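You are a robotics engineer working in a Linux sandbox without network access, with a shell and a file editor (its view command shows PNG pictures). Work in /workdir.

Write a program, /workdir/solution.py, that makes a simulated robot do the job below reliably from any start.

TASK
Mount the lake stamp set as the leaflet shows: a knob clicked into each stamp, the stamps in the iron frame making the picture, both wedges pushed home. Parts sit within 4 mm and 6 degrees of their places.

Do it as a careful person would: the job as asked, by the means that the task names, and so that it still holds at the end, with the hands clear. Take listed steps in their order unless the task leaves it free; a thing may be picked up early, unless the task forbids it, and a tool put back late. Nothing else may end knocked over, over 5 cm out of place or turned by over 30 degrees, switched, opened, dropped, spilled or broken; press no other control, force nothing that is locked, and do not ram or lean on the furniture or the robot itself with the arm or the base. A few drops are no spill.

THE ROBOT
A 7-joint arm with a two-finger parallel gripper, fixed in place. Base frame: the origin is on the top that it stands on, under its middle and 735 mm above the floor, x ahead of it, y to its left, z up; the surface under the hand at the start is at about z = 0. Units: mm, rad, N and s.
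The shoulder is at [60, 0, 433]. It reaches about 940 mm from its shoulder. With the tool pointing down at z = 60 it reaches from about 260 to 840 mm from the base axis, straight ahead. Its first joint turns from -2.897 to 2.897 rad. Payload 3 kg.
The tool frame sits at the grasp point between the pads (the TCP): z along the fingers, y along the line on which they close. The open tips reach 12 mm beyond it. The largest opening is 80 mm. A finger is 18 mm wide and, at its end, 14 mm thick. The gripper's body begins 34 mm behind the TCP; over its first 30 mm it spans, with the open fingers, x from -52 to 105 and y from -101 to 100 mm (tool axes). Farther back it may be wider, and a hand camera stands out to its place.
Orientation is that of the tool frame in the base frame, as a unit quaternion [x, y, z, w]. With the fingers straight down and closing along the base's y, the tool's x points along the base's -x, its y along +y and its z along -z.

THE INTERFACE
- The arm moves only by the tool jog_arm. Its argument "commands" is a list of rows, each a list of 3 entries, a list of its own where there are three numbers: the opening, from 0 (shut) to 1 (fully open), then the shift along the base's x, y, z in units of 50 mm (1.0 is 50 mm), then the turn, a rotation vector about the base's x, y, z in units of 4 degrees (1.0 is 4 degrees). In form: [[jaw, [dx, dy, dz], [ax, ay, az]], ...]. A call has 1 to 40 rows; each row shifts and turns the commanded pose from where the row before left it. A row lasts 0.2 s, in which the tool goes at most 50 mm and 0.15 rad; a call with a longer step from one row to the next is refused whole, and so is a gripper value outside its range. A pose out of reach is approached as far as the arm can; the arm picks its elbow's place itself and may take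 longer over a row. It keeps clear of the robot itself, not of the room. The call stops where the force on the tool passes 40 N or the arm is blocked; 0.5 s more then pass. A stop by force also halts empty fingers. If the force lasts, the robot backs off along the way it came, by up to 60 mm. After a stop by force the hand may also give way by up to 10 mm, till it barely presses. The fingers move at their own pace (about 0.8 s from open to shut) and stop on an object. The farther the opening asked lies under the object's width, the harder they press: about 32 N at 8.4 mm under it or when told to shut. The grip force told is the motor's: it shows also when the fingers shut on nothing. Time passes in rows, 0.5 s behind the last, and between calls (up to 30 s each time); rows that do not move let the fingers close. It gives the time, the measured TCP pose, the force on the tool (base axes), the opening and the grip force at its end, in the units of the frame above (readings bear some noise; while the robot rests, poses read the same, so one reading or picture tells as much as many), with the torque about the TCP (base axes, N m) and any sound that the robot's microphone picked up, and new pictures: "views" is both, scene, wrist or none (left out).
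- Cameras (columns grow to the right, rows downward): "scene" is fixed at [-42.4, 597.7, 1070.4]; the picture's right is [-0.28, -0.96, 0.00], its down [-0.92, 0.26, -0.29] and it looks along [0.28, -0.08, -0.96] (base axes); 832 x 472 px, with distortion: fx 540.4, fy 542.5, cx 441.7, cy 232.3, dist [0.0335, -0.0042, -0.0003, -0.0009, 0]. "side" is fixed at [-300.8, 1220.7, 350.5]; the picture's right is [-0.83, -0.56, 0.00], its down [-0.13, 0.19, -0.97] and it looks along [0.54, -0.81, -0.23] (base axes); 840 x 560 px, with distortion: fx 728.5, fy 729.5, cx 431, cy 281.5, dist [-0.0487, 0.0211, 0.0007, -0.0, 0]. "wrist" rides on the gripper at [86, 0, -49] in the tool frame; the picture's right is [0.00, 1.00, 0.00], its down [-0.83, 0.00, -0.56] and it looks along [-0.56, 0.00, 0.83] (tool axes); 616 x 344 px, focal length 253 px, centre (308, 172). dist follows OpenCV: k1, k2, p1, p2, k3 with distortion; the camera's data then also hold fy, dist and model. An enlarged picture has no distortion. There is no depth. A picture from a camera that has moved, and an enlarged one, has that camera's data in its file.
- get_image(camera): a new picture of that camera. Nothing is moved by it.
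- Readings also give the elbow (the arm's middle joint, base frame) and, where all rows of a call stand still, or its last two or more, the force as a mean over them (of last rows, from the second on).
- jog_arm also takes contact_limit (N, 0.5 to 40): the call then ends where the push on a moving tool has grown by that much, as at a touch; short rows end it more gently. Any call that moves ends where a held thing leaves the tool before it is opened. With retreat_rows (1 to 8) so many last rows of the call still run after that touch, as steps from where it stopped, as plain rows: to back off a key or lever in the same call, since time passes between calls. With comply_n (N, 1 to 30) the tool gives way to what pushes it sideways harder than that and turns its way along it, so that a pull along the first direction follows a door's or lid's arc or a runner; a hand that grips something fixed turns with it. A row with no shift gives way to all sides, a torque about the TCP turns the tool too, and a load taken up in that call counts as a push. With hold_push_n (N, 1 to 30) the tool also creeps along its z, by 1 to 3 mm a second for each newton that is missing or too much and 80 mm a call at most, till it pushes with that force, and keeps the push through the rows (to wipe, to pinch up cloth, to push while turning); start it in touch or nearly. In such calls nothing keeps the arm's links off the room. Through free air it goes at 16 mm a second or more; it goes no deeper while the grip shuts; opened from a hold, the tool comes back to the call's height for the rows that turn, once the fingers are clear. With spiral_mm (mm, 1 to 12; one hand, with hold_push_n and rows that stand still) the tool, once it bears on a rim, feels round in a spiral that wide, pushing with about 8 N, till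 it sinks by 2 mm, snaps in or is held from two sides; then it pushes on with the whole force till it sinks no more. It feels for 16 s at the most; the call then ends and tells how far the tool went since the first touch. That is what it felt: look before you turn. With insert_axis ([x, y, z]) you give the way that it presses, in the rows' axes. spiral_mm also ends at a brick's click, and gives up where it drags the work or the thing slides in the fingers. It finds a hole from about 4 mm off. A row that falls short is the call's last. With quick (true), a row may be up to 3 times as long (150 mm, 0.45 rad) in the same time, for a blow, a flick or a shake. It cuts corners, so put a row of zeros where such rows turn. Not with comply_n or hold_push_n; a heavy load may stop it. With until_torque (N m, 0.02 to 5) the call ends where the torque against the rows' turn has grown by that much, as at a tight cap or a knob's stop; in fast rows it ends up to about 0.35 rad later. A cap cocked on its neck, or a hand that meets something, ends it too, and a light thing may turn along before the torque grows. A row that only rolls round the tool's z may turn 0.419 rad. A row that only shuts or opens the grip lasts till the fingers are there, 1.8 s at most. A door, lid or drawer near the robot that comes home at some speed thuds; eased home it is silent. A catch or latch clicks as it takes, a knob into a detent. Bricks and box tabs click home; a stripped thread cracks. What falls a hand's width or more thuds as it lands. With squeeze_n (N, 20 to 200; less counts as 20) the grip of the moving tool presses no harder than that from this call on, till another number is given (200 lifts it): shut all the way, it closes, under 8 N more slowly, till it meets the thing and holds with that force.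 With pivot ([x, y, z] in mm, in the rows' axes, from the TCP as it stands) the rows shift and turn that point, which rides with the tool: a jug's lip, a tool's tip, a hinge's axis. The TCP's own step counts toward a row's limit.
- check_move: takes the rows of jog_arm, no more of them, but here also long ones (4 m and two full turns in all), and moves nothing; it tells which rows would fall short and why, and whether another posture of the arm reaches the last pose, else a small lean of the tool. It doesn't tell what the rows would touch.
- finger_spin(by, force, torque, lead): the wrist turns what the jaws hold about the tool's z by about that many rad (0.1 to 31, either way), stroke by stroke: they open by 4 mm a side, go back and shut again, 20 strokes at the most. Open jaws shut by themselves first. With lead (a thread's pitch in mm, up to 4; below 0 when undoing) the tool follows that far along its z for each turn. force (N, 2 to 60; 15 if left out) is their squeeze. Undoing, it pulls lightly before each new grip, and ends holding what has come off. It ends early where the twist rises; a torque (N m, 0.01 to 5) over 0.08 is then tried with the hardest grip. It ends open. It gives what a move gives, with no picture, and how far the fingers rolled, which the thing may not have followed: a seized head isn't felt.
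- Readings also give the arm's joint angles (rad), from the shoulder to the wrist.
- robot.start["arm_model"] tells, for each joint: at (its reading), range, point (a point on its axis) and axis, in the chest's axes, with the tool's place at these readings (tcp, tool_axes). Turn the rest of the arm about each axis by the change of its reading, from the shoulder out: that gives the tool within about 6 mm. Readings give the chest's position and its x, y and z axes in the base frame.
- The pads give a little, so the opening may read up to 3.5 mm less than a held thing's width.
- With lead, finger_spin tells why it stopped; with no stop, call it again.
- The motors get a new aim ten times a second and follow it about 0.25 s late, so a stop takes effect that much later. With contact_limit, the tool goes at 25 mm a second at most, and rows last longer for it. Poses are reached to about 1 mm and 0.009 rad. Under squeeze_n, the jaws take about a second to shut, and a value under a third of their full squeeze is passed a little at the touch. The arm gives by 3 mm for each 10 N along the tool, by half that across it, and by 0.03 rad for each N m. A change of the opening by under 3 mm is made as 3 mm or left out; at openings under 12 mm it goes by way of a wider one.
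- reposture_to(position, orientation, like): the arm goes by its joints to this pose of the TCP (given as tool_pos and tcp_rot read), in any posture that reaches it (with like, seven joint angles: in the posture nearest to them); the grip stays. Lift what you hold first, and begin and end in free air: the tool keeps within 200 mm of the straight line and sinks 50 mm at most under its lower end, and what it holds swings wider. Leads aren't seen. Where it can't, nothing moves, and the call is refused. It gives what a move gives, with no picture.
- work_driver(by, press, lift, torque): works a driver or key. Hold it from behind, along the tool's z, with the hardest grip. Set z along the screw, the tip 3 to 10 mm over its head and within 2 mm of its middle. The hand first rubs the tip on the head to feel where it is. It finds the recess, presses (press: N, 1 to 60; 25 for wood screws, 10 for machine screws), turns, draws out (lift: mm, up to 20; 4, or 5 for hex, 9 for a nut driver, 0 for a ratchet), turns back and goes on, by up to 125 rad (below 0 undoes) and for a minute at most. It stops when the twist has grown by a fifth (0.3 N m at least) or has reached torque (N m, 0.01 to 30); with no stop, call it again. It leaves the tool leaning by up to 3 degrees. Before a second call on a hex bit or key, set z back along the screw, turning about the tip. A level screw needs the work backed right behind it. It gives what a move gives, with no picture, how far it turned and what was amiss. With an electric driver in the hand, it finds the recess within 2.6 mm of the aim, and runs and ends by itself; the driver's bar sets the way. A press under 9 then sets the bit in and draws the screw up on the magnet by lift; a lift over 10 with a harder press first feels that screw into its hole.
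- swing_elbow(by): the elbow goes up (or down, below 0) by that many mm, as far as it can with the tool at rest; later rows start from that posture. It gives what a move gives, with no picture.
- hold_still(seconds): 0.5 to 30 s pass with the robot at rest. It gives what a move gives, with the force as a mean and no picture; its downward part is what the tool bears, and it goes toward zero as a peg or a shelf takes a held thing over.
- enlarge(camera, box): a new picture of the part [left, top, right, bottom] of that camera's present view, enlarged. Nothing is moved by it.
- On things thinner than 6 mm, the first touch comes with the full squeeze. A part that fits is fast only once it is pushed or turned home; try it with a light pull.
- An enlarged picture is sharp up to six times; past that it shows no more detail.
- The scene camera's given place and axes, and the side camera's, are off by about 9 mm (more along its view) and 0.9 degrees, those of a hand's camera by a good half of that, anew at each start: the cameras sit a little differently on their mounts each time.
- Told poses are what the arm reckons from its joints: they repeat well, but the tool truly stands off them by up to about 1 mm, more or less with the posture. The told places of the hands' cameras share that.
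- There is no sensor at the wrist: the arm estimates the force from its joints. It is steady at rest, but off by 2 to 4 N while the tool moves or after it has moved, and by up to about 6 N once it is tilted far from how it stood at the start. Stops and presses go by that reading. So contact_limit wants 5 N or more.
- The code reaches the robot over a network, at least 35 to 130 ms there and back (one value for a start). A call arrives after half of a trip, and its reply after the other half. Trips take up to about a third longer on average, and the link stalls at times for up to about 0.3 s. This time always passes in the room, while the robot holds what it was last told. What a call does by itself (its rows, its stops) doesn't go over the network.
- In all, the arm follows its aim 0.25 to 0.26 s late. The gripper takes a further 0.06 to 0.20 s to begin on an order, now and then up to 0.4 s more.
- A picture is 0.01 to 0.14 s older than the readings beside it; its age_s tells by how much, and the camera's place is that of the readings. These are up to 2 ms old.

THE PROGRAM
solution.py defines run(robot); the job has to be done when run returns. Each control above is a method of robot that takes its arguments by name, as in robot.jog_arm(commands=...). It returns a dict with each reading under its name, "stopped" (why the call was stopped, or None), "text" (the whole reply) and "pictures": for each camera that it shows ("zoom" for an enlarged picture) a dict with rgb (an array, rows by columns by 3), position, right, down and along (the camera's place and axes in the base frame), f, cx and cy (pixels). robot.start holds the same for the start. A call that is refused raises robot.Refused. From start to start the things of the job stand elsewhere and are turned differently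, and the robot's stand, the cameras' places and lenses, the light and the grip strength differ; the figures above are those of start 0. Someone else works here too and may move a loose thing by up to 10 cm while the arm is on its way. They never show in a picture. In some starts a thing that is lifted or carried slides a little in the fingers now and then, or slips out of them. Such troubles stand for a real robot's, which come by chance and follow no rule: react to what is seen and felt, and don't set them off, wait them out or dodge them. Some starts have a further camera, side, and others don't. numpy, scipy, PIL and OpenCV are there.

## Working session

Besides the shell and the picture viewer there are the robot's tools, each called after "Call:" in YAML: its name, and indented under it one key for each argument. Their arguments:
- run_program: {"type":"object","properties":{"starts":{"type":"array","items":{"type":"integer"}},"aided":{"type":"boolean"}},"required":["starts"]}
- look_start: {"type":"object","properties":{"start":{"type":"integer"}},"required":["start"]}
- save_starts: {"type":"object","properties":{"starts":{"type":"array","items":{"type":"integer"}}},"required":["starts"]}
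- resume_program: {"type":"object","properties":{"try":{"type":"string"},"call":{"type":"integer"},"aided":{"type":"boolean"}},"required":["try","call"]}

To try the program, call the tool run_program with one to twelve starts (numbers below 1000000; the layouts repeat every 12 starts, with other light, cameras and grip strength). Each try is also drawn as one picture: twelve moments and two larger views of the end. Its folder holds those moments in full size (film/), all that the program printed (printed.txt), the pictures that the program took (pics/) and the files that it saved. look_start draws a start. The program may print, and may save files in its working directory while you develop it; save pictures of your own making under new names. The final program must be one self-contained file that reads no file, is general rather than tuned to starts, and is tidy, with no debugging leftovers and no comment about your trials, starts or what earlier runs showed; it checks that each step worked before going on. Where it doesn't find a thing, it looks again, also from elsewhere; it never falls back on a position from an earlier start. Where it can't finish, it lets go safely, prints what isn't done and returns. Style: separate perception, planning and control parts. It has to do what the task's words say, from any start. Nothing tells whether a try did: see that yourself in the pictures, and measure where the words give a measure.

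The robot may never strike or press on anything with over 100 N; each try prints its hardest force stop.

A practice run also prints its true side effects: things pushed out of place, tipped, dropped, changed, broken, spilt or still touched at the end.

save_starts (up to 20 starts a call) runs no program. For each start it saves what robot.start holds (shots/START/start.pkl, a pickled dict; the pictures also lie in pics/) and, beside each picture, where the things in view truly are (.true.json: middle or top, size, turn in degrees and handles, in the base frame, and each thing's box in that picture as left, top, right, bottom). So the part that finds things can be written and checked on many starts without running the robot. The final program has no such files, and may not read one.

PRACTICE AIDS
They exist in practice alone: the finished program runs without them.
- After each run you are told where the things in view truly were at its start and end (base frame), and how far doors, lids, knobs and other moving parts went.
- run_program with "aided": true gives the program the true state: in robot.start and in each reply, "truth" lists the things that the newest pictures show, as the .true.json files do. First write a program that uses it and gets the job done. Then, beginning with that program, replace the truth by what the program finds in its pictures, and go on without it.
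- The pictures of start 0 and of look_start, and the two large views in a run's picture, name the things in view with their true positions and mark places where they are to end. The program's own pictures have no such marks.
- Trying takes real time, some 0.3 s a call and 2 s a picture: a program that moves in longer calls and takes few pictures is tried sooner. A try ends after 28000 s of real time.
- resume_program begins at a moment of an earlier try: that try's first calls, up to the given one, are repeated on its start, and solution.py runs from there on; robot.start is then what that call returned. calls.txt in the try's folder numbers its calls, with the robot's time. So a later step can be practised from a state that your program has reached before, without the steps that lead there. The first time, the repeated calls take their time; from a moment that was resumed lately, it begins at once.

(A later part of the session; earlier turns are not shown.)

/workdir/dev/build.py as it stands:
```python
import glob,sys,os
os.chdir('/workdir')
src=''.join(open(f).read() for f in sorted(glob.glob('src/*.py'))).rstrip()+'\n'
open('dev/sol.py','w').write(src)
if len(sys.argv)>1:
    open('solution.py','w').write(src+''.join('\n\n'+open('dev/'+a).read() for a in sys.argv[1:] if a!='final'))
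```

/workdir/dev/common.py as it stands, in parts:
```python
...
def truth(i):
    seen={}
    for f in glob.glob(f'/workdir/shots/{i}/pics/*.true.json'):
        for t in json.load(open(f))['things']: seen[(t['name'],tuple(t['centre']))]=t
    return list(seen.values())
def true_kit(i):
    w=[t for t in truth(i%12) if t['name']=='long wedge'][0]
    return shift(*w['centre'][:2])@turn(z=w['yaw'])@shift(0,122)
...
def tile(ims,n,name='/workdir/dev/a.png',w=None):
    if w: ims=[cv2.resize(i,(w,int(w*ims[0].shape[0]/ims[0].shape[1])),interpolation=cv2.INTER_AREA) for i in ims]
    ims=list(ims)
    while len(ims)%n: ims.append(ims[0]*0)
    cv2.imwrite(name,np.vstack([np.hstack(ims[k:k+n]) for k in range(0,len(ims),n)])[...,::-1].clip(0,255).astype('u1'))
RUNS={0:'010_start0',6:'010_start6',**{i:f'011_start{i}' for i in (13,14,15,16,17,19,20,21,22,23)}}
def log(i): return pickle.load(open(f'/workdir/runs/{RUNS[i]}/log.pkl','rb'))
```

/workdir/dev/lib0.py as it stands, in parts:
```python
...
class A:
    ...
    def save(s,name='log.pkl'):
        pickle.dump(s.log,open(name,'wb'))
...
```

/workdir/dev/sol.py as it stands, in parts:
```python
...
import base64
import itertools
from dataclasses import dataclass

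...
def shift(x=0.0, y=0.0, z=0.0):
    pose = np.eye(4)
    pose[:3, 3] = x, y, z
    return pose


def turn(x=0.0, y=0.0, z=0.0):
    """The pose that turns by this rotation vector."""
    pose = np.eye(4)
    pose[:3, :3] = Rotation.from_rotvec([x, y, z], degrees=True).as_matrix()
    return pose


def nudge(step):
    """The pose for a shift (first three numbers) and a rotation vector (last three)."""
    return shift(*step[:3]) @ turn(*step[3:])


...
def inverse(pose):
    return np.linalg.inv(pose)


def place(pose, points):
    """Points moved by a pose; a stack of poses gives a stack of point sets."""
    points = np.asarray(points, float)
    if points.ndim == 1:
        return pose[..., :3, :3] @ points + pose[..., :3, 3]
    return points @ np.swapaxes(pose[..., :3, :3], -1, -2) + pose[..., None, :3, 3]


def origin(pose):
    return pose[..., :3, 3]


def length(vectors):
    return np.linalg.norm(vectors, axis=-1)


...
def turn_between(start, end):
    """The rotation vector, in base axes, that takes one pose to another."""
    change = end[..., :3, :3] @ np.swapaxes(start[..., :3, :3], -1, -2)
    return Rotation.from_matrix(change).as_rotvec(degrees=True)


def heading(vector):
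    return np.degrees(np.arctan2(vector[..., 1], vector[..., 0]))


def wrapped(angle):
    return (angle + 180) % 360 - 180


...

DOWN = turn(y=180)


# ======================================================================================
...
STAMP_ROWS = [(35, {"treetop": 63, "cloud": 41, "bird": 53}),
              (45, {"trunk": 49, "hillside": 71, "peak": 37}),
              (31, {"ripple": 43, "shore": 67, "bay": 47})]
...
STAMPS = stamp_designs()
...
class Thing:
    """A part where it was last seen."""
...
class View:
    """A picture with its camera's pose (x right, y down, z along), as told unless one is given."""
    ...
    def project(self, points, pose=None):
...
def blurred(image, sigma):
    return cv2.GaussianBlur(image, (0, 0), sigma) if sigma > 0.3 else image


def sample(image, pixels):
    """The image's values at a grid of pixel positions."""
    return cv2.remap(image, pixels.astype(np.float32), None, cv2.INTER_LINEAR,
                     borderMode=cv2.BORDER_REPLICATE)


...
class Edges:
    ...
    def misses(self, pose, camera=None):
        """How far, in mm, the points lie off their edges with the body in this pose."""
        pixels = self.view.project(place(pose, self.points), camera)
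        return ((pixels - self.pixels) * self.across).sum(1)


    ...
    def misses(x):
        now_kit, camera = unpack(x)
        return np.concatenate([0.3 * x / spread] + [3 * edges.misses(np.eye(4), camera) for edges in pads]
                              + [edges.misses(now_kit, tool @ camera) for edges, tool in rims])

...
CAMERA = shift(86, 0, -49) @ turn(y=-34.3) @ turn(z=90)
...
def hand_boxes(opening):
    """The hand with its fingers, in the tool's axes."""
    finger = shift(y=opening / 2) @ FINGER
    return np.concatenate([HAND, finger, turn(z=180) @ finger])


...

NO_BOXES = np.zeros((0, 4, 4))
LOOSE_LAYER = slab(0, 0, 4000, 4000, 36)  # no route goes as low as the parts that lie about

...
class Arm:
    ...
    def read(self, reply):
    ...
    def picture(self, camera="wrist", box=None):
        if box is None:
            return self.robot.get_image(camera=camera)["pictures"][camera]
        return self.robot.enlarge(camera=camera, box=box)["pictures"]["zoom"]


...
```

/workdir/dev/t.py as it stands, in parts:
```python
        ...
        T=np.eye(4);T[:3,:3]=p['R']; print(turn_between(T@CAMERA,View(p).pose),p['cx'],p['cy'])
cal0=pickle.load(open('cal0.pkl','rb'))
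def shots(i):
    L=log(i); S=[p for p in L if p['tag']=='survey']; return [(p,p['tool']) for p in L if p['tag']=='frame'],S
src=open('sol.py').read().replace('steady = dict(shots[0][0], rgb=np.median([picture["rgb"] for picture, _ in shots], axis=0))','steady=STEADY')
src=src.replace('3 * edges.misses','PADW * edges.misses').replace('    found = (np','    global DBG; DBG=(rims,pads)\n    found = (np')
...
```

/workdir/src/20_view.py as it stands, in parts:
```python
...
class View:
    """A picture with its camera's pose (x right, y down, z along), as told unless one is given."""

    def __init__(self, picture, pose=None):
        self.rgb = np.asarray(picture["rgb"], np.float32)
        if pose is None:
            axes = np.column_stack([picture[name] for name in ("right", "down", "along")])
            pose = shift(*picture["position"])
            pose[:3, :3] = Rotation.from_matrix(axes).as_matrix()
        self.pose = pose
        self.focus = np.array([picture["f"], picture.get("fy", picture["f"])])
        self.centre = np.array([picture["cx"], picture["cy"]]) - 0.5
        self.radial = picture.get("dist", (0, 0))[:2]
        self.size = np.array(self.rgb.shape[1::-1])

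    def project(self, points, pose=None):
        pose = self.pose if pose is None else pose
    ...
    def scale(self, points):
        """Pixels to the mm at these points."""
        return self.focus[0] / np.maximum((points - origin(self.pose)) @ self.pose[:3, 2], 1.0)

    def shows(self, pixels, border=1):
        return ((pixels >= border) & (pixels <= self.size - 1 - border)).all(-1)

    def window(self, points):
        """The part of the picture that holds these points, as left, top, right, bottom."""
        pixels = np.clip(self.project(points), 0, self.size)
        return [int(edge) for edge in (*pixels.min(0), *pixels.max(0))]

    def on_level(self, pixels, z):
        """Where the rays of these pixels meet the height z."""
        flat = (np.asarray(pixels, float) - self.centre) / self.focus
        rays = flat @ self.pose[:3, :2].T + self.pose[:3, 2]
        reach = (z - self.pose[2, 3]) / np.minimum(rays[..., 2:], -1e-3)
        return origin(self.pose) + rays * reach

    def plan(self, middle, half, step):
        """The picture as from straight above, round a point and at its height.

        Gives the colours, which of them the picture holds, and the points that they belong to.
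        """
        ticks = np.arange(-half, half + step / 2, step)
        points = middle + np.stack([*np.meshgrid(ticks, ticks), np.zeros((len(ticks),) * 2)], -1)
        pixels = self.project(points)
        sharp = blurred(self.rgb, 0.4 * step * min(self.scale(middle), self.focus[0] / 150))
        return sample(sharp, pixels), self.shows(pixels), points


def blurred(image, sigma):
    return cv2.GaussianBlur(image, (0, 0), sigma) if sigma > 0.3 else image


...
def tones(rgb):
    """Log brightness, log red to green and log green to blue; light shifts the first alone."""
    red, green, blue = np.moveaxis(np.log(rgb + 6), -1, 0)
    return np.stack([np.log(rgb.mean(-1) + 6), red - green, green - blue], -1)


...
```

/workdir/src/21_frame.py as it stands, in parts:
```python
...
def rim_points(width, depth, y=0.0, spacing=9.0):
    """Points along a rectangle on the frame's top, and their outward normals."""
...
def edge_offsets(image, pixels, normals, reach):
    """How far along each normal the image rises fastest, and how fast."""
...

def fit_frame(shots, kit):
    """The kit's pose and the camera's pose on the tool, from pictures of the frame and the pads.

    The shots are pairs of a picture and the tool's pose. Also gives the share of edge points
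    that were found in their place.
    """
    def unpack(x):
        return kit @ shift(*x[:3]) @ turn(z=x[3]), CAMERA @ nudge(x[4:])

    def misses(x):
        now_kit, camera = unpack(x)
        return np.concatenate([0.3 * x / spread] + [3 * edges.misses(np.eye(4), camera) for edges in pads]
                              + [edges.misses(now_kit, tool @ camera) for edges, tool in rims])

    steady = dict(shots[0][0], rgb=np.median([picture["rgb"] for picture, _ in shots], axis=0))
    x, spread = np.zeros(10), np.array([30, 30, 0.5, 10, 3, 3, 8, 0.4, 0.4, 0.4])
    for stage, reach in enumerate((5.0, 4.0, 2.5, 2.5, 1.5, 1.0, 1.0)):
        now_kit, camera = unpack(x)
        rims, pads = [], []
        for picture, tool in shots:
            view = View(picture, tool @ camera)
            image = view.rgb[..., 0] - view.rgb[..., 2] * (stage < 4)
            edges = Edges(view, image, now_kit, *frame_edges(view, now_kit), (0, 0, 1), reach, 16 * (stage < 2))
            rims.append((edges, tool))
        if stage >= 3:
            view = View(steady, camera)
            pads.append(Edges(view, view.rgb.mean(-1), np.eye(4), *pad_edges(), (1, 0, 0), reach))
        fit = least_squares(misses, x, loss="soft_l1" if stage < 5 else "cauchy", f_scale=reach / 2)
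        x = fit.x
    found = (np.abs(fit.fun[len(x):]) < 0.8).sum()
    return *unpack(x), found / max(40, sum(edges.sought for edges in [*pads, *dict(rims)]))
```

View /workdir/dev/a.png

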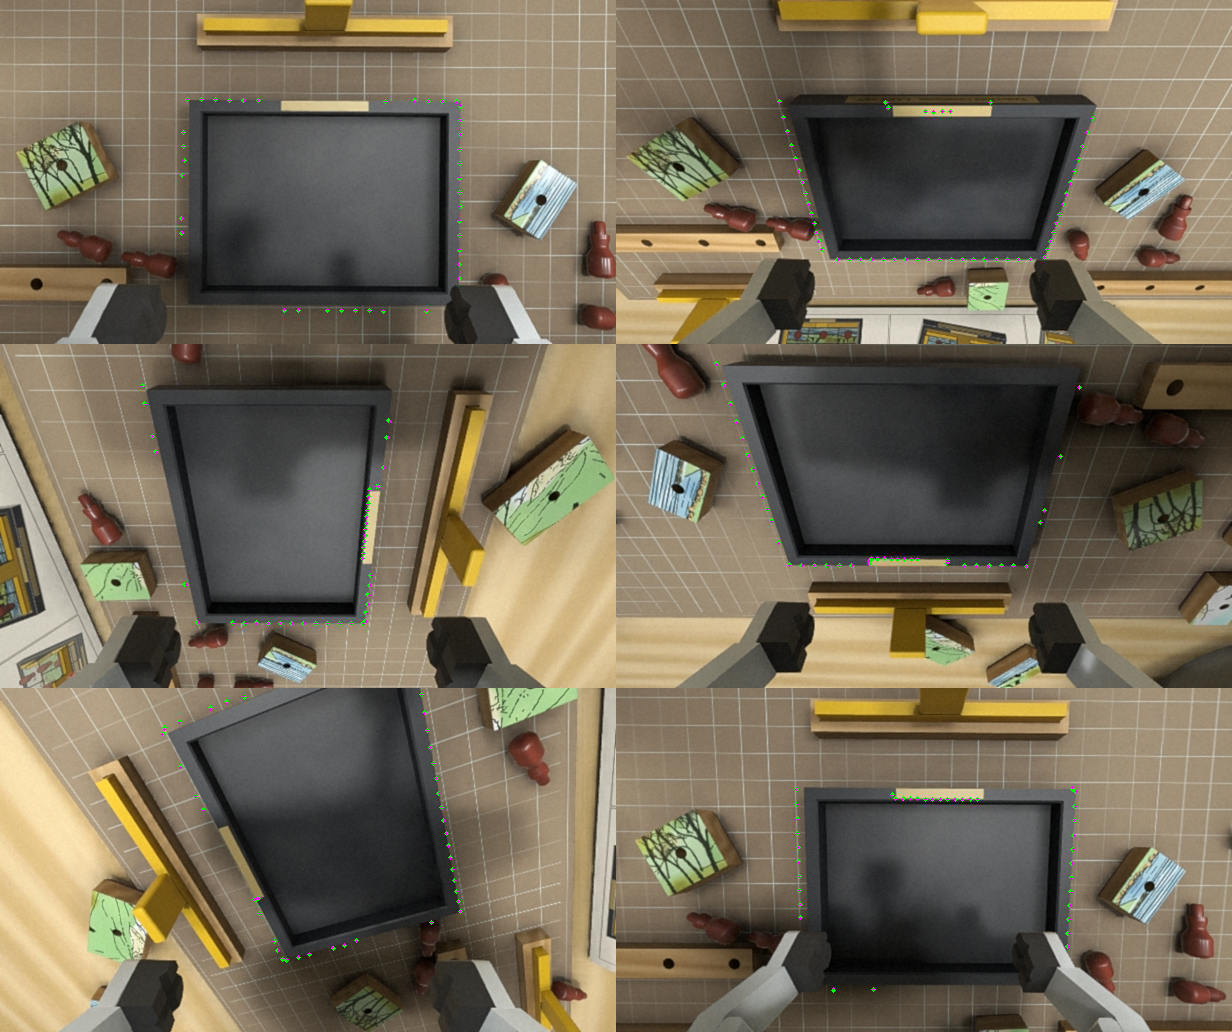

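```bash
cd /workdir; python3 - <<'E'
s=open('src/21_frame.py').read()
s=s.replace('''def fit_frame(shots, kit):
    """The kit's pose and the camera's pose on the tool, from pictures of the frame and the pads.

    The shots are pairs of a picture and the tool's pose. Also gives the share of edge points
    that were found in their place.
    """
''','''def fit_frame(shots, kit, depth):
    """The kit's pose and the camera's pose on the tool, from pictures of the frame and the pads.

    The shots are pairs of a picture and the tool's pose; depth is a first guess at how far the
    camera is off along its view. Also gives the share of edge points found in their place.
    """
''').replace('''    x, spread = np.zeros(10), np.array([30, 30, 0.5, 10, 3, 3, 8, 0.4, 0.4, 0.4])
''','''    x, spread = np.eye(10)[6] * depth, np.array([30, 30, 0.5, 10, 3, 3, 8, 0.4, 0.4, 0.4])
''').replace('reach, 16 * (stage < 2))','reach, slide)').replace('''    for stage, reach in enumerate((5.0, 4.0, 2.5, 2.5, 1.5, 1.0, 1.0)):
''','''    for stage, reach in enumerate((5.0, 4.0, 2.5, 2.5, 1.5, 1.0, 1.0)):
        slide = (45, 16, 0)[min(stage, 2)]
''')
open('src/21_frame.py','w').write(s)
E
cd dev; python3 build.py; cat > cal.py <<'E'
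from common import *
cal0=pickle.load(open('cal0.pkl','rb'))
src=open('sol.py').read().replace('steady = dict(shots[0][0], rgb=np.median([picture["rgb"] for picture, _ in shots], axis=0))','steady=STEADY')
G={}; exec(src,G); cal={}
for i in RUNS:
    L=log(i); S=[p for p in L if p['tag']=='survey']; sh=[(p,p['tool']) for p in L if p['tag']=='frame']
    G['STEADY']=dict(S[0],rgb=np.median([p['rgb'] for p in S],0)); t=time.time()
    F=[G['fit_frame'](sh,cal0[i][0],d) for d in (-16,-8,0,8,16)]
    kit,cam,share=max(F,key=lambda f:f[2]); cal[i]=(kit,cam); d=inverse(CAMERA)@cam
    print(i,np.array([f[2] for f in F]),origin(kit)-origin(true_kit(i)),origin(d),round(time.time()-t,1))
pickle.dump(cal,open('cal.pkl','wb'))
E
python3 cal.py
cat > tpl.py <<'E'
from common import *
cal=pickle.load(open('cal.pkl','rb')); LOG={i:log(i) for i in RUNS}
M=4; S=.5
def grid(d,m,s=S):
    w,h=d.size; x=np.arange(-w/2-m+s/2,w/2+m,s); y=np.arange(h/2+m-s/2,-h/2-m,-s)
    return np.stack([*np.meshgrid(x,y),np.zeros((len(y),len(x)))],-1)
def feat(rgb,sig):
    l=np.log(rgb.mean(-1)+6); h=blurred(l,sig)-blurred(l,max(4*sig,6)); return h/np.sqrt(blurred(h*h,12)+.03**2)
def tpose(t,kit):
    P=shift(*t['centre'])@turn(z=t['yaw'])
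    if t['tilt']:
        l=place(inverse(kit),t['centre']); out=np.array([np.sign(l[0]),0,0]) if abs(l[0])-340>abs(l[1])-165 else np.array([0,np.sign(l[1]),0])
        P=shift(*t['centre'])@turn(*np.cross((0,0,1),kit[:3,:3]@out)*t['tilt'])@turn(z=t['yaw'])
    return P@shift(z=10.8)
def fit(views,d,T,P,zs):
    g=grid(d,-1.5); k=int((M+1.5)/S); t=T[k:-k,k:-k]
    for sig in (4,2,1):
        ft=feat(t,sig)
        def res(x): return np.concatenate([(feat(sample(v.rgb,v.project(place(P@nudge(x),g))),sig)-ft)[::2,::2].ravel()*.1 for v in views]+[x[2:5]/zs])
        def jac(x): return np.stack([(res(x+e*.2)-res(x-e*.2))/.4 for e in np.eye(6)],1)
        r=least_squares(res,np.zeros(6),jac,max_nfev=8); P=P@nudge(r.x)
    return P,np.mean([np.corrcoef(feat(sample(v.rgb,v.project(place(P,g))),1).ravel(),ft.ravel())[0,1] for v in views])
out={}
for name,d in STAMPS.items():
    items=[]
    for i in [6]+[i for i in RUNS if i!=6]:
        t=[t for t in truth(i) if t['name']==name+' stamp']
        V=[View(p,p['tool']@cal[i][1]) for p in LOG[i] if p['tag']==name+' stamp']
        if t and V: items.append([V,tpose(t[0],cal[i][0]),t[0]['tilt'],i])
    V,P,_,_=items[0]; T=sample(V[1].rgb,V[1].project(place(P,grid(d,M))))
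    for it in range(2):
        F=[fit(V,d,T,P,np.array([.2,.2,.2]) if not tl else np.array([2,5,5])) for V,P,tl,i in items]
        good=[k for k,f in enumerate(F) if f[1]>.5]
        C=np.mean([np.r_[origin(inverse(F[k][0])@items[k][1]),turn_between(np.eye(4),inverse(F[k][0])@items[k][1])] for k in good],0); C[2:5]=0
        ims=np.array([sample(v.rgb,v.project(place(F[k][0]@nudge(C),grid(d,M)))) for k in good for v in items[k][0]])
        ims=ims/ims[:,8:-8,8:-8].mean((1,2,3),keepdims=True)*ims[:,8:-8,8:-8].mean(); T=np.median(ims,0).astype('f4')
    print(name,np.array([f[1] for f in F]),C); out[name]=T
pickle.dump(out,open('tpl0.pkl','wb'))
W=np.zeros((3*110,3*165,3))
for k,(n,T) in enumerate(out.items()): W[k//3*110:k//3*110+T.shape[0],k%3*165:k%3*165+T.shape[1]]=T
tile([cv2.resize(W,None,fx=2.5,fy=2.5)],1)
E
time python3 tpl.py
```

```text
0 [0.91 0.91 0.92 0.92 0.52] [-0.08  0.34  1.55] [-5.01 -1.58 -1.08] 1.0
6 [0.56 0.49 0.92 0.92 0.92] [ 0.1  -0.43  0.84] [-5.43 -1.24  8.37] 1.1
13 [0.79 0.79 0.79 0.79 0.79] [ 0.39 -0.22  0.98] [-10.08  -0.64   4.37] 1.1
14 [0.86 0.86 0.86 0.63 0.52] [-0.47 -0.23  0.48] [ -1.03   0.71 -12.03] 1.1
15 [0.82 0.44 0.83 0.83 0.83] [-0.37 -0.06  1.11] [-2.7   0.24  5.22] 1.0
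16 [0.69 0.85 0.85 0.85 0.85] [-0.64  0.15  0.76] [0.9  4.28 5.2 ] 1.0
17 [0.4  0.82 0.82 0.82 0.82] [-0.44 -0.91  0.77] [3.56 0.61 2.05] 1.1
19 [0.79 0.79 0.79 0.79 0.79] [-0.58  0.31  0.83] [-0.69  0.66  6.41] 1.0
20 [0.82 0.82 0.82 0.82 0.82] [-0.46 -0.87  0.32] [-0.18  5.03  2.87] 1.0
21 [0.84 0.84 0.84 0.46 0.44] [-0.93  0.45  0.36] [  0.69  -0.29 -12.57] 1.0
22 [0.87 0.87 0.85 0.47 0.37] [ 0.67 -0.32  0.78] [  0.92   1.06 -10.2 ] 1.1
23 [0.84 0.84 0.84 0.83 0.84] [0.53 0.09 1.06] [-0.46  1.   11.56] 1.1
treetop [0.92 0.96 0.96 0.96 0.91 0.91 0.85 0.96 0.87 0.87 0.93 0.94] [-0.03  0.01  0.    0.    0.    0.01]
cloud [0.95 0.95 0.97 0.91 0.95 0.98 0.79 0.9  0.89 0.89 0.98 0.97] [-0.01  0.01  0.    0.    0.    0.01]
bird [0.88 0.97 0.95 0.95 0.97 0.84 0.91 0.98 0.9  0.8  0.84 0.89] [-0.02  0.    0.    0.    0.    0.18]
trunk [0.92 0.97 0.94 0.93 0.97 0.94 0.99 0.97 0.93 0.94 0.96 0.96] [0.   0.01 0.   0.   0.   0.01]
hillside [0.93 0.95 0.97 0.94 0.95 0.92 0.94 0.92 0.87 0.95 0.97 0.95] [ 0.01 -0.03  0.    0.    0.   -0.02]
peak [0.94 0.97 0.96 0.82 0.89 0.88 0.91 0.93 0.85 0.81 0.94 0.93] [ 0.   -0.01  0.    0.    0.    0.02]
ripple [0.91 0.97 0.95 0.88 0.94 0.92 0.98 0.92 0.96 0.82 0.95 0.98] [-0.02 -0.01  0.    0.    0.   -0.09]
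shore [0.93 0.97 0.87 0.93 0.83 0.98 0.9  0.9  0.93 0.89 0.94 0.96] [ 0.02 -0.02  0.    0.    0.   -0.02]
bay [0.95 0.92 0.93 0.96 0.94 0.94 0.93 0.97 0.95 0.95 0.95 0.97] [-0.01 -0.    0.    0.    0.    0.01]
real	0m48.733s
user	1m36.471s
sys	0m0.296s
```

View /workdir/dev/a.png

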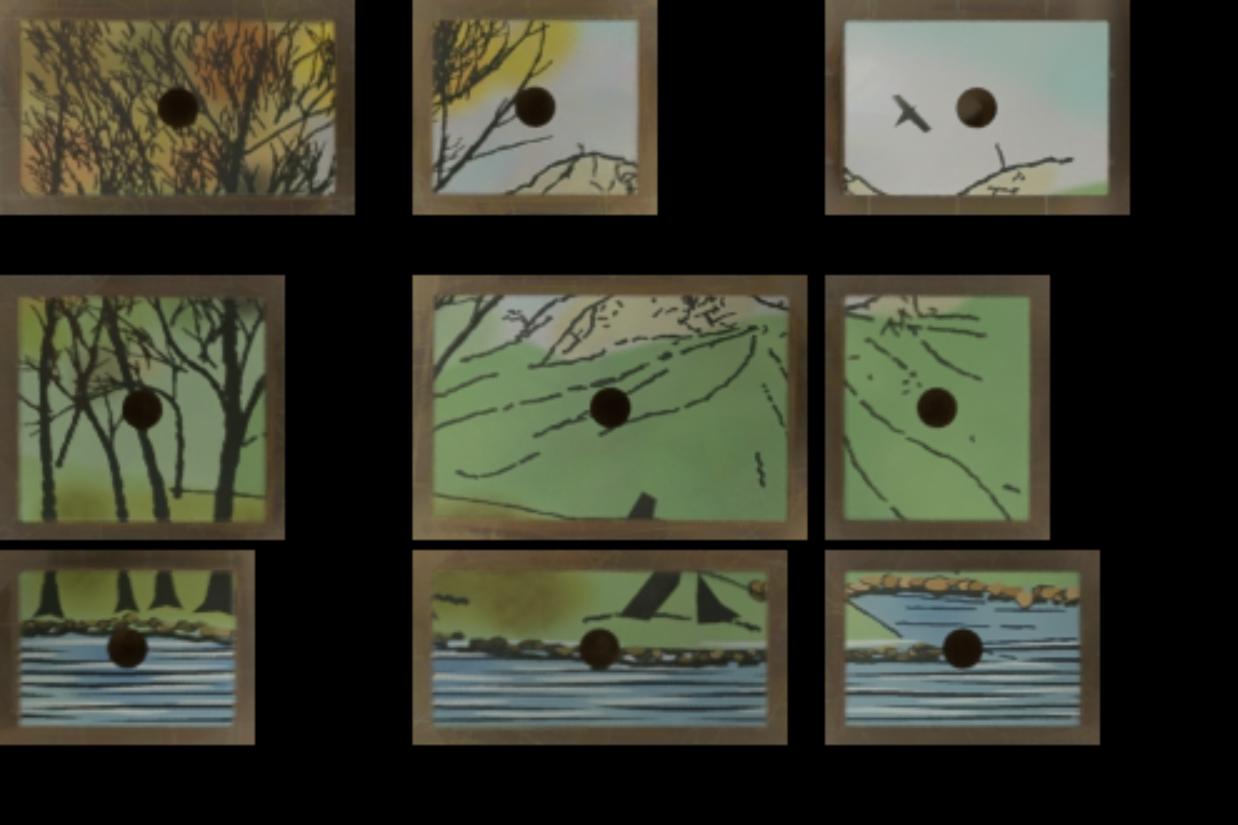

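```bash
cd /workdir/dev; cat > tpl2.py <<'E'
from common import *
T0=pickle.load(open('tpl0.pkl','rb')); M=4;S=.5; faces={}
for n,T in T0.items():
    w,h=STAMPS[n].size; H,W=T.shape[:2]
    def pix(p): return np.stack([(p[...,0]+w/2+M)/S-.5,(h/2+M-p[...,1])/S-.5],-1)
    P,N=rim_points(w,h,0,2.0); P[:,2]=0
    chan=T[...,1]+(T[...,1]-T[...,0])*1.5
    off,rise=edge_offsets(chan,pix(P),-N[:,:2]*(1,-1),3); E=P-N*off[:,None]*S; ok=rise>4
    def model(x,P): return place(shift(x[0],x[1])@turn(z=x[2]),P*(1+x[3]/w,1+x[4]/h,1))
    r=least_squares(lambda x:((model(x,P)-E)*N).sum(1)[ok],np.zeros(5),loss='cauchy',f_scale=.1)
    a=np.linspace(0,2*np.pi,24,endpoint=False); C=np.stack([np.cos(a),np.sin(a),a*0],1)
    off,rise=edge_offsets(T[...,1],pix(C*4),C[:,:2]*(1,-1),2.5); 
    c=least_squares(lambda x:(C[:,:2]@x[:2]+x[2]-4-off*S)[rise>6],np.r_[0,0,4.],loss='cauchy',f_scale=.1).x
    print(n,r.x,ok.mean().round(2),'hole',c)
    x=r.x.copy()
    if n=='treetop': x[:2]=c[:2]; x[2]*=.5
    x[3:]=0
    gx=np.arange(-w/2+.25,w/2,.5); gy=np.arange(h/2-.25,-h/2,-.5); g=np.stack([*np.meshgrid(gx,gy),np.zeros((len(gy),len(gx)))],-1)
    g[...,0]=g[...,0].clip(-w/2+.8,w/2-.8); g[...,1]=g[...,1].clip(-h/2+.8,h/2-.8)
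    faces[n]=cv2.resize(sample(T,pix(model(x,g))),(w,h),interpolation=cv2.INTER_AREA)
pic=np.vstack([np.hstack([faces[n] for n in row]) for _,row in STAMP_ROWS]); pic=(pic*1.25).clip(0,255).astype('u1'); print(pic.shape)
np.save('pic.npy',pic); ims=[pic]
for ext,q in (('.jpg',50),('.webp',40),('.webp',60)):
    b=cv2.imencode(ext,pic[...,::-1],[cv2.IMWRITE_JPEG_QUALITY,q,cv2.IMWRITE_JPEG_OPTIMIZE,1] if ext=='.jpg' else [cv2.IMWRITE_WEBP_QUALITY,q])[1]; d=cv2.imdecode(b,1)[...,::-1]; ims.append(d); print(ext,q,len(b),np.std(d.astype(float)-pic))
tile([cv2.resize(i,None,fx=4,fy=4) for i in ims],2)
E
python3 tpl2.py
```

```text
treetop [ 0.04 -0.37  0.13 -0.17 -0.1 ] 0.93 hole [ 0.12 -0.16  3.94]
cloud [ 0.04  0.05 -0.44  0.03 -0.1 ] 0.89 hole [0.07 0.1  3.89]
bird [-0.17 -0.11 -0.01 -0.29 -0.2 ] 0.99 hole [-0.17 -0.07  3.92]
trunk [-0.04 -0.35  0.09  0.14  0.02] 0.96 hole [-0.06 -0.37  3.9 ]
hillside [ 0.12 -0.02 -0.17 -0.27 -0.12] 0.99 hole [ 0.08 -0.07  3.92]
peak [-0.03 -0.17 -0.17 -0.08 -0.25] 1.0 hole [-0.07 -0.09  3.88]
ripple [ 0.09 -0.17 -0.18  0.04  0.23] 0.96 hole [ 0.01 -0.12  3.89]
shore [-0.07 -0.22 -0.42 -0.03 -0.07] 0.91 hole [-0.09 -0.3   3.9 ]
bay [ 0.   -0.29  0.02 -0.06 -0.24] 1.0 hole [ 0.08 -0.27  3.86]
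(111, 157, 3)
.jpg 50 3414 9.718854117583765
.webp 40 2824 8.194683119043063
.webp 60 3486 6.912445664408189
```

View /workdir/dev/a.png

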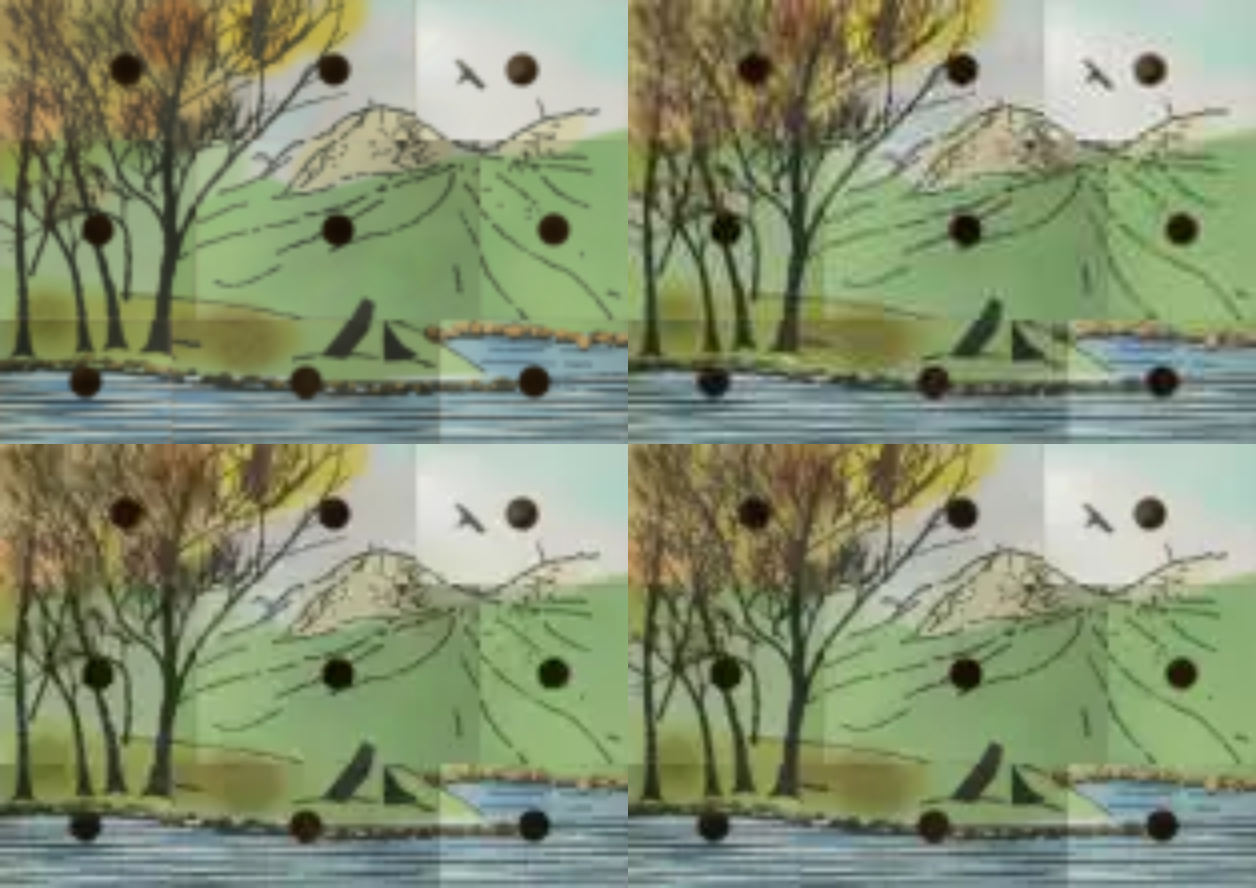

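```bash
cd /workdir; python3 - <<'E'
import cv2,numpy as np,base64,textwrap
pic=np.load('dev/pic.npy'); b=cv2.imencode('.jpg',pic[...,::-1],[cv2.IMWRITE_JPEG_QUALITY,62,cv2.IMWRITE_JPEG_OPTIMIZE,1])[1]
t=textwrap.fill(base64.b64encode(b).decode(),96)
open('src/12_picture.py','w').write('''

# The lake picture that the stamps make, as a JPEG with one pixel to the mm.
PICTURE = """
'''+t+'''
"""
''')
s=open('src/20_view.py').read()
s=s.replace('''    """A picture with its camera's pose (x right, y down, z along), as told unless one is given."""

    def __init__(self, picture, pose=None):
        self.rgb = np.asarray(picture["rgb"], np.float32)
''','''    """A picture with its camera's pose (x right, y down, z along), as told unless one is given.

    Its screens are boxes round the things that may hide what lies behind them.
    """

    def __init__(self, picture, pose=None, screens=NO_BOXES):
        self.rgb, self.screens = np.asarray(picture["rgb"], np.float32), screens
''')
s=s.replace('''    def window(''','''    def sees(self, points, screens=NO_BOXES):
        """Which points are in the picture, with no screen before them."""
        screens = np.concatenate([self.screens, screens])
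        return self.shows(self.project(points)) & ~hidden(origin(self.pose), points, screens)

    def window(''')
s=s.replace('''        return sample(sharp, pixels), self.shows(pixels), points
''','''        return sample(sharp, pixels), self.sees(points), points
''')
s=s.replace('''def blurred(''','''def hidden(eye, points, screens):
    """Which points have one of these boxes between them and the eye."""
    covered = np.zeros(points.shape[:-1], bool)
    for into in inverse(screens):
        start = place(into, eye)
        rays = place(into, points) - start + 1e-9
        first, second = (-1 - start) / rays, (1 - start) / rays
        enter, leave = np.minimum(first, second).max(-1), np.maximum(first, second).min(-1)
        covered |= (enter < leave) & (enter < 1) & (leave > 0)
    return covered


def blurred(''')
s+='''

def peaks(image, apart, count):
    """Rows and columns of the highest local maxima above zero."""
    rows, columns = np.nonzero((image >= cv2.dilate(image, np.ones((apart, apart)))) & (image > 0))
    best = np.argsort(-image[rows, columns])[:count]
    return rows[best], columns[best]


def best_step(misses, spread, start=np.zeros(6), loss="linear"):
    """The six numbers of a small move that makes the misses least; spread is its likely size."""
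    def residuals(step):
        return np.concatenate([misses(step), step / spread])

    def slopes(step):
        here = residuals(step)
        return np.column_stack([(residuals(step + 0.1 * axis) - here) / 0.1 for axis in np.eye(6)])

    return least_squares(residuals, start, slopes, loss=loss, max_nfev=10, xtol=1e-3).x


def nudged(pose, axes, step):
    """The pose after a small move that is given in these axes."""
    return axes @ nudge(step) @ inverse(axes) @ pose
'''
open('src/20_view.py','w').write(s)
s=open('src/42_routes.py').read().replace('NO_BOXES = np.zeros((0, 4, 4))\n','');open('src/42_routes.py','w').write(s)
s=open('src/00_head.py').read().replace('DOWN = turn(y=180)\n','DOWN = turn(y=180)\nNO_BOXES = np.zeros((0, 4, 4))\n').replace('import itertools\n','import functools\nimport itertools\n');open('src/00_head.py','w').write(s)
E
cat > src/22_stamps.py <<'E'


# ======================================================================================
# Perception: stamps
# ======================================================================================

PLAN_STEP, PATCH, YAW_STEP = 2.0, 21, 5  # mm to the pixel, a patch's half width in pixels
TONE_WEIGHTS = np.array([1.0, 2.0, 1.5], np.float32)


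@functools.cache
def face(design):
    """A stamp's part of the picture, less its rim, and the points on the stamp that it covers."""
    picture = cv2.imdecode(np.frombuffer(base64.b64decode(PICTURE), np.uint8), cv2.IMREAD_COLOR)
    top = 0
    for depth, row in STAMP_ROWS:
        if design.name in row:
            width = row[design.name]
            left = sum(list(row.values())[:list(row).index(design.name)])
            x, y = np.meshgrid(np.arange(width) - (width - 1) / 2, (depth - 1) / 2 - np.arange(depth))
            rgb = picture[top:top + depth, left:left + width, ::-1].astype(np.float32)
            return rgb[1:-1, 1:-1], np.stack([x, y, 0 * x], -1)[1:-1, 1:-1]
        top += depth


@functools.cache
def turned_faces():
    """Each face at each yaw as a patch of a plan: which they are, their masks and their tones."""
    ticks = np.arange(-PATCH, PATCH + 1) * PLAN_STEP
    grid = np.stack(np.meshgrid(ticks, ticks), -1)
    kinds = list(itertools.product(STAMPS.values(), range(0, 360, YAW_STEP)))
    masks, patches = [], []
    for design, yaw in kinds:
        rgb, points = face(design)
        local = grid @ turn(z=yaw)[:2, :2]
        masks.append((np.abs(local) <= points[0, -1, :2] - 0.5).all(-1).ravel())
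        patch = sample(blurred(rgb, 1.4), (local - points[0, 0, :2]) * (1, -1))
        patches.append(tones(patch).reshape(-1, 3) * TONE_WEIGHTS)
    masks = np.array(masks, np.float32)
    return kinds, masks / masks.sum(1, keepdims=True), np.array(patches)


def face_scores(patches):
    """How much each patch of tones looks like each face at each yaw."""
    _, masks, faces = turned_faces()
    face_means = np.einsum("fp,fpc->fc", masks, faces)
    faces = faces - face_means[:, None]
    means = np.einsum("fp,npc->nfc", masks, patches, optimize=True)
    spreads = (patches ** 2).sum(-1) @ masks.T - (means ** 2).sum(-1)
    overlap = patches.reshape(len(patches), -1) @ (masks[..., None] * faces).reshape(len(faces), -1).T
    likeness = overlap / np.sqrt((spreads + 0.003) * np.einsum("fp,fpc->f", masks, faces ** 2))
    return likeness - 0.4 * length((means - face_means)[..., 1:])


def guess_stamps(view, middle, half, count=40):
    """Likely stamps round a point at the height of their faces: faces tried on each dark spot."""
    rgb, seen, points = view.plan(middle, half + PATCH * PLAN_STEP, PLAN_STEP)
    tone = tones(blurred(rgb, 0.5)) * TONE_WEIGHTS
    darkness = (blurred(tone[..., 0], 3.0) - blurred(tone[..., 0], 1.2) - 0.02) * seen
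    rows, columns = peaks(darkness[PATCH + 1:-PATCH - 1, PATCH + 1:-PATCH - 1], 7, count)
    spots = [(row + down, column + right) for row, column in zip(rows, columns)
             for down in range(3) for right in range(3)]
    if not spots:
        return []
    size, kinds = 2 * PATCH + 1, turned_faces()[0]
    scores = face_scores(np.array([tone[r:r + size, c:c + size].reshape(-1, 3) for r, c in spots]))
    guesses = []
    for first in range(0, len(kinds), 360 // YAW_STEP):
        own = scores[:, first:first + 360 // YAW_STEP]
        spot, yaw = np.unravel_index(own.argmax(), own.shape)
        pose = shift(*points[PATCH:, PATCH:][spots[spot]]) @ turn(z=yaw * YAW_STEP)
        guesses.append(Thing(kinds[first][0], pose, float(own.max())))
    return [guess for guess in guesses if guess.match > 0.3]


def line_art(rgb, weight, blur):
    """The drawing on a face, with shade and glare taken out."""
    def mean(values, sigma):
        return blurred(values * weight, sigma) / (blurred(weight, sigma) + 1e-6)

    light = np.log(rgb.mean(-1) + 6)
    detail = mean(light, blur) - mean(light, 2 + 2 * blur)
    return weight * detail / np.sqrt(mean(detail ** 2, 6) + 0.001)


def fit_stamp(views, guess, spread, axes=None, screens=NO_BOXES):
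    """The stamp laid on its picture in these views; the spread counts in the axes given."""
    rgb, points = face(guess.design)
    axes = guess.pose if axes is None else axes
    sharp = [blurred(view.rgb, 0.35 * view.scale(origin(guess.pose))) for view in views]
    masks = [view.sees(place(guess.pose, points), screens).astype(np.float32) for view in views]

    def arts(step, masks, blur):
        spots = place(nudged(guess.pose, axes, step), points)
        return np.ravel([line_art(sample(image, view.project(spots)), mask, blur)
                         for view, image, mask in zip(views, sharp, masks)])

    step = np.zeros(6)
    for blur in (3.0, 1.5, 0.7):
        wanted = np.ravel([line_art(rgb, mask, blur) for mask in masks])
        step = best_step(lambda x: 0.15 * (arts(x, masks, blur) - wanted), spread, step)
    masks = [mask * (length(points) > 5.5) for mask in masks]
    found, wanted = arts(step, masks, 0.9), np.ravel([line_art(rgb, mask, 0.9) for mask in masks])
    match = found @ wanted / (length(found) * length(wanted) + 1e-6) * min(1, 2 * np.mean(masks))
    return Thing(guess.design, nudged(guess.pose, axes, step), float(match))


def find_stamps(view, middle, half):
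    """The stamps that a view shows round a point at the height of their faces."""
    found = [fit_stamp([view], guess, (10, 10, 3, 8, 8, 15)) for guess in guess_stamps(view, middle, half)]
    return [stamp for stamp in found if stamp.match > 0.0]
E
cd dev; python3 build.py; cat > t.py <<'E'
from common import *
cal=pickle.load(open('cal.pkl','rb'))
from sol import *
def top(t):
    return np.array(t['centre'])+(0,0,10.8)
good=[];bad=[];T=0
for i in RUNS:
    kit,cam=cal[i]; tr={t['name'][:-6]:t for t in truth(i) if t['name'].endswith(' stamp')}; best={}
    for p in log(i):
        if p['tag']!='survey': continue
        v=View(p,p['tool']@cam,p['tool']@hand_boxes(80)[6:]); mid=v.on_level(v.centre-(0,20),25); t0=time.time()
        g=guess_stamps(v,mid,260); F=[fit_stamp([v],a,(10,10,3,8,8,15)) for a in g]; T+=time.time()-t0
        for a,s in zip(g,F):
            t=tr.get(s.design.name)
            if t is None: continue
            e=length((s.middle-t['centre'])[:2]); y=abs(wrapped(heading(s.pose[:3,0])-t['yaw']))
            if e<8 and y<10: good.append((a.match,s.match,e,y)); best[s.design.name]=max(best.get(s.design.name,0),s.match)
            else: bad.append((a.match,s.match)); s.match>.55 and print('  bad',i,s.design.name,round(a.match,2),round(s.match,2),round(e),round(y))
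    print(i,np.array([best.get(n,0) if n in tr else np.nan for n in STAMPS]))
good=np.array(good);bad=np.array(bad); print(np.percentile(good,[0,5,25,50,95,100],axis=0).T,len(good)); print(np.percentile(bad,[50,90,99,100],axis=0).T,len(bad),T/72)
E
python3 t.py
```

```text
0 [0.9  0.91 0.92 0.97 0.88 0.91 0.9  0.88 0.93]
6 [0.93 0.89 0.91 0.93 0.88 0.91 0.92 0.92 0.89]
13 [0.93 0.93 0.93 0.98 0.91 0.95 0.96 0.89 0.95]
14 [0.94 0.93 0.93 0.99 0.94 0.94 0.87 0.93 0.95]
15 [0.96 0.78 0.92 0.99 0.92 0.94 0.87 0.93 0.77]
16 [0.92 0.89 0.93 0.94 0.96 0.93 0.87 0.94 0.87]
17 [0.95 0.9  0.92 0.94 0.94 0.92 0.94 0.94 0.93]
19 [0.97 0.91 0.94 0.99 0.96 0.95 0.91 0.95 0.79]
20 [0.96 0.96 0.94 0.98 0.95 0.96 0.9  0.98 0.94]
21 [0.97 0.94 0.91 0.99 0.94 0.94 0.88 0.88 0.95]
22 [0.94 0.85 0.95 0.97 0.93 0.9  0.94 0.94 0.93]
23 [0.91 0.91 0.95 0.97 0.94 0.94 0.94 0.92 0.91]
[[0.39 0.61 0.77 0.83 0.91 0.93]
 [0.46 0.82 0.89 0.92 0.97 0.99]
 [0.1  0.36 0.71 1.14 3.07 5.22]
 [0.   0.03 0.17 0.36 0.98 2.93]] 220
[[0.45 0.68 0.74 0.77]
 [0.11 0.23 0.43 0.47]] 325 0.46635966499646503
```

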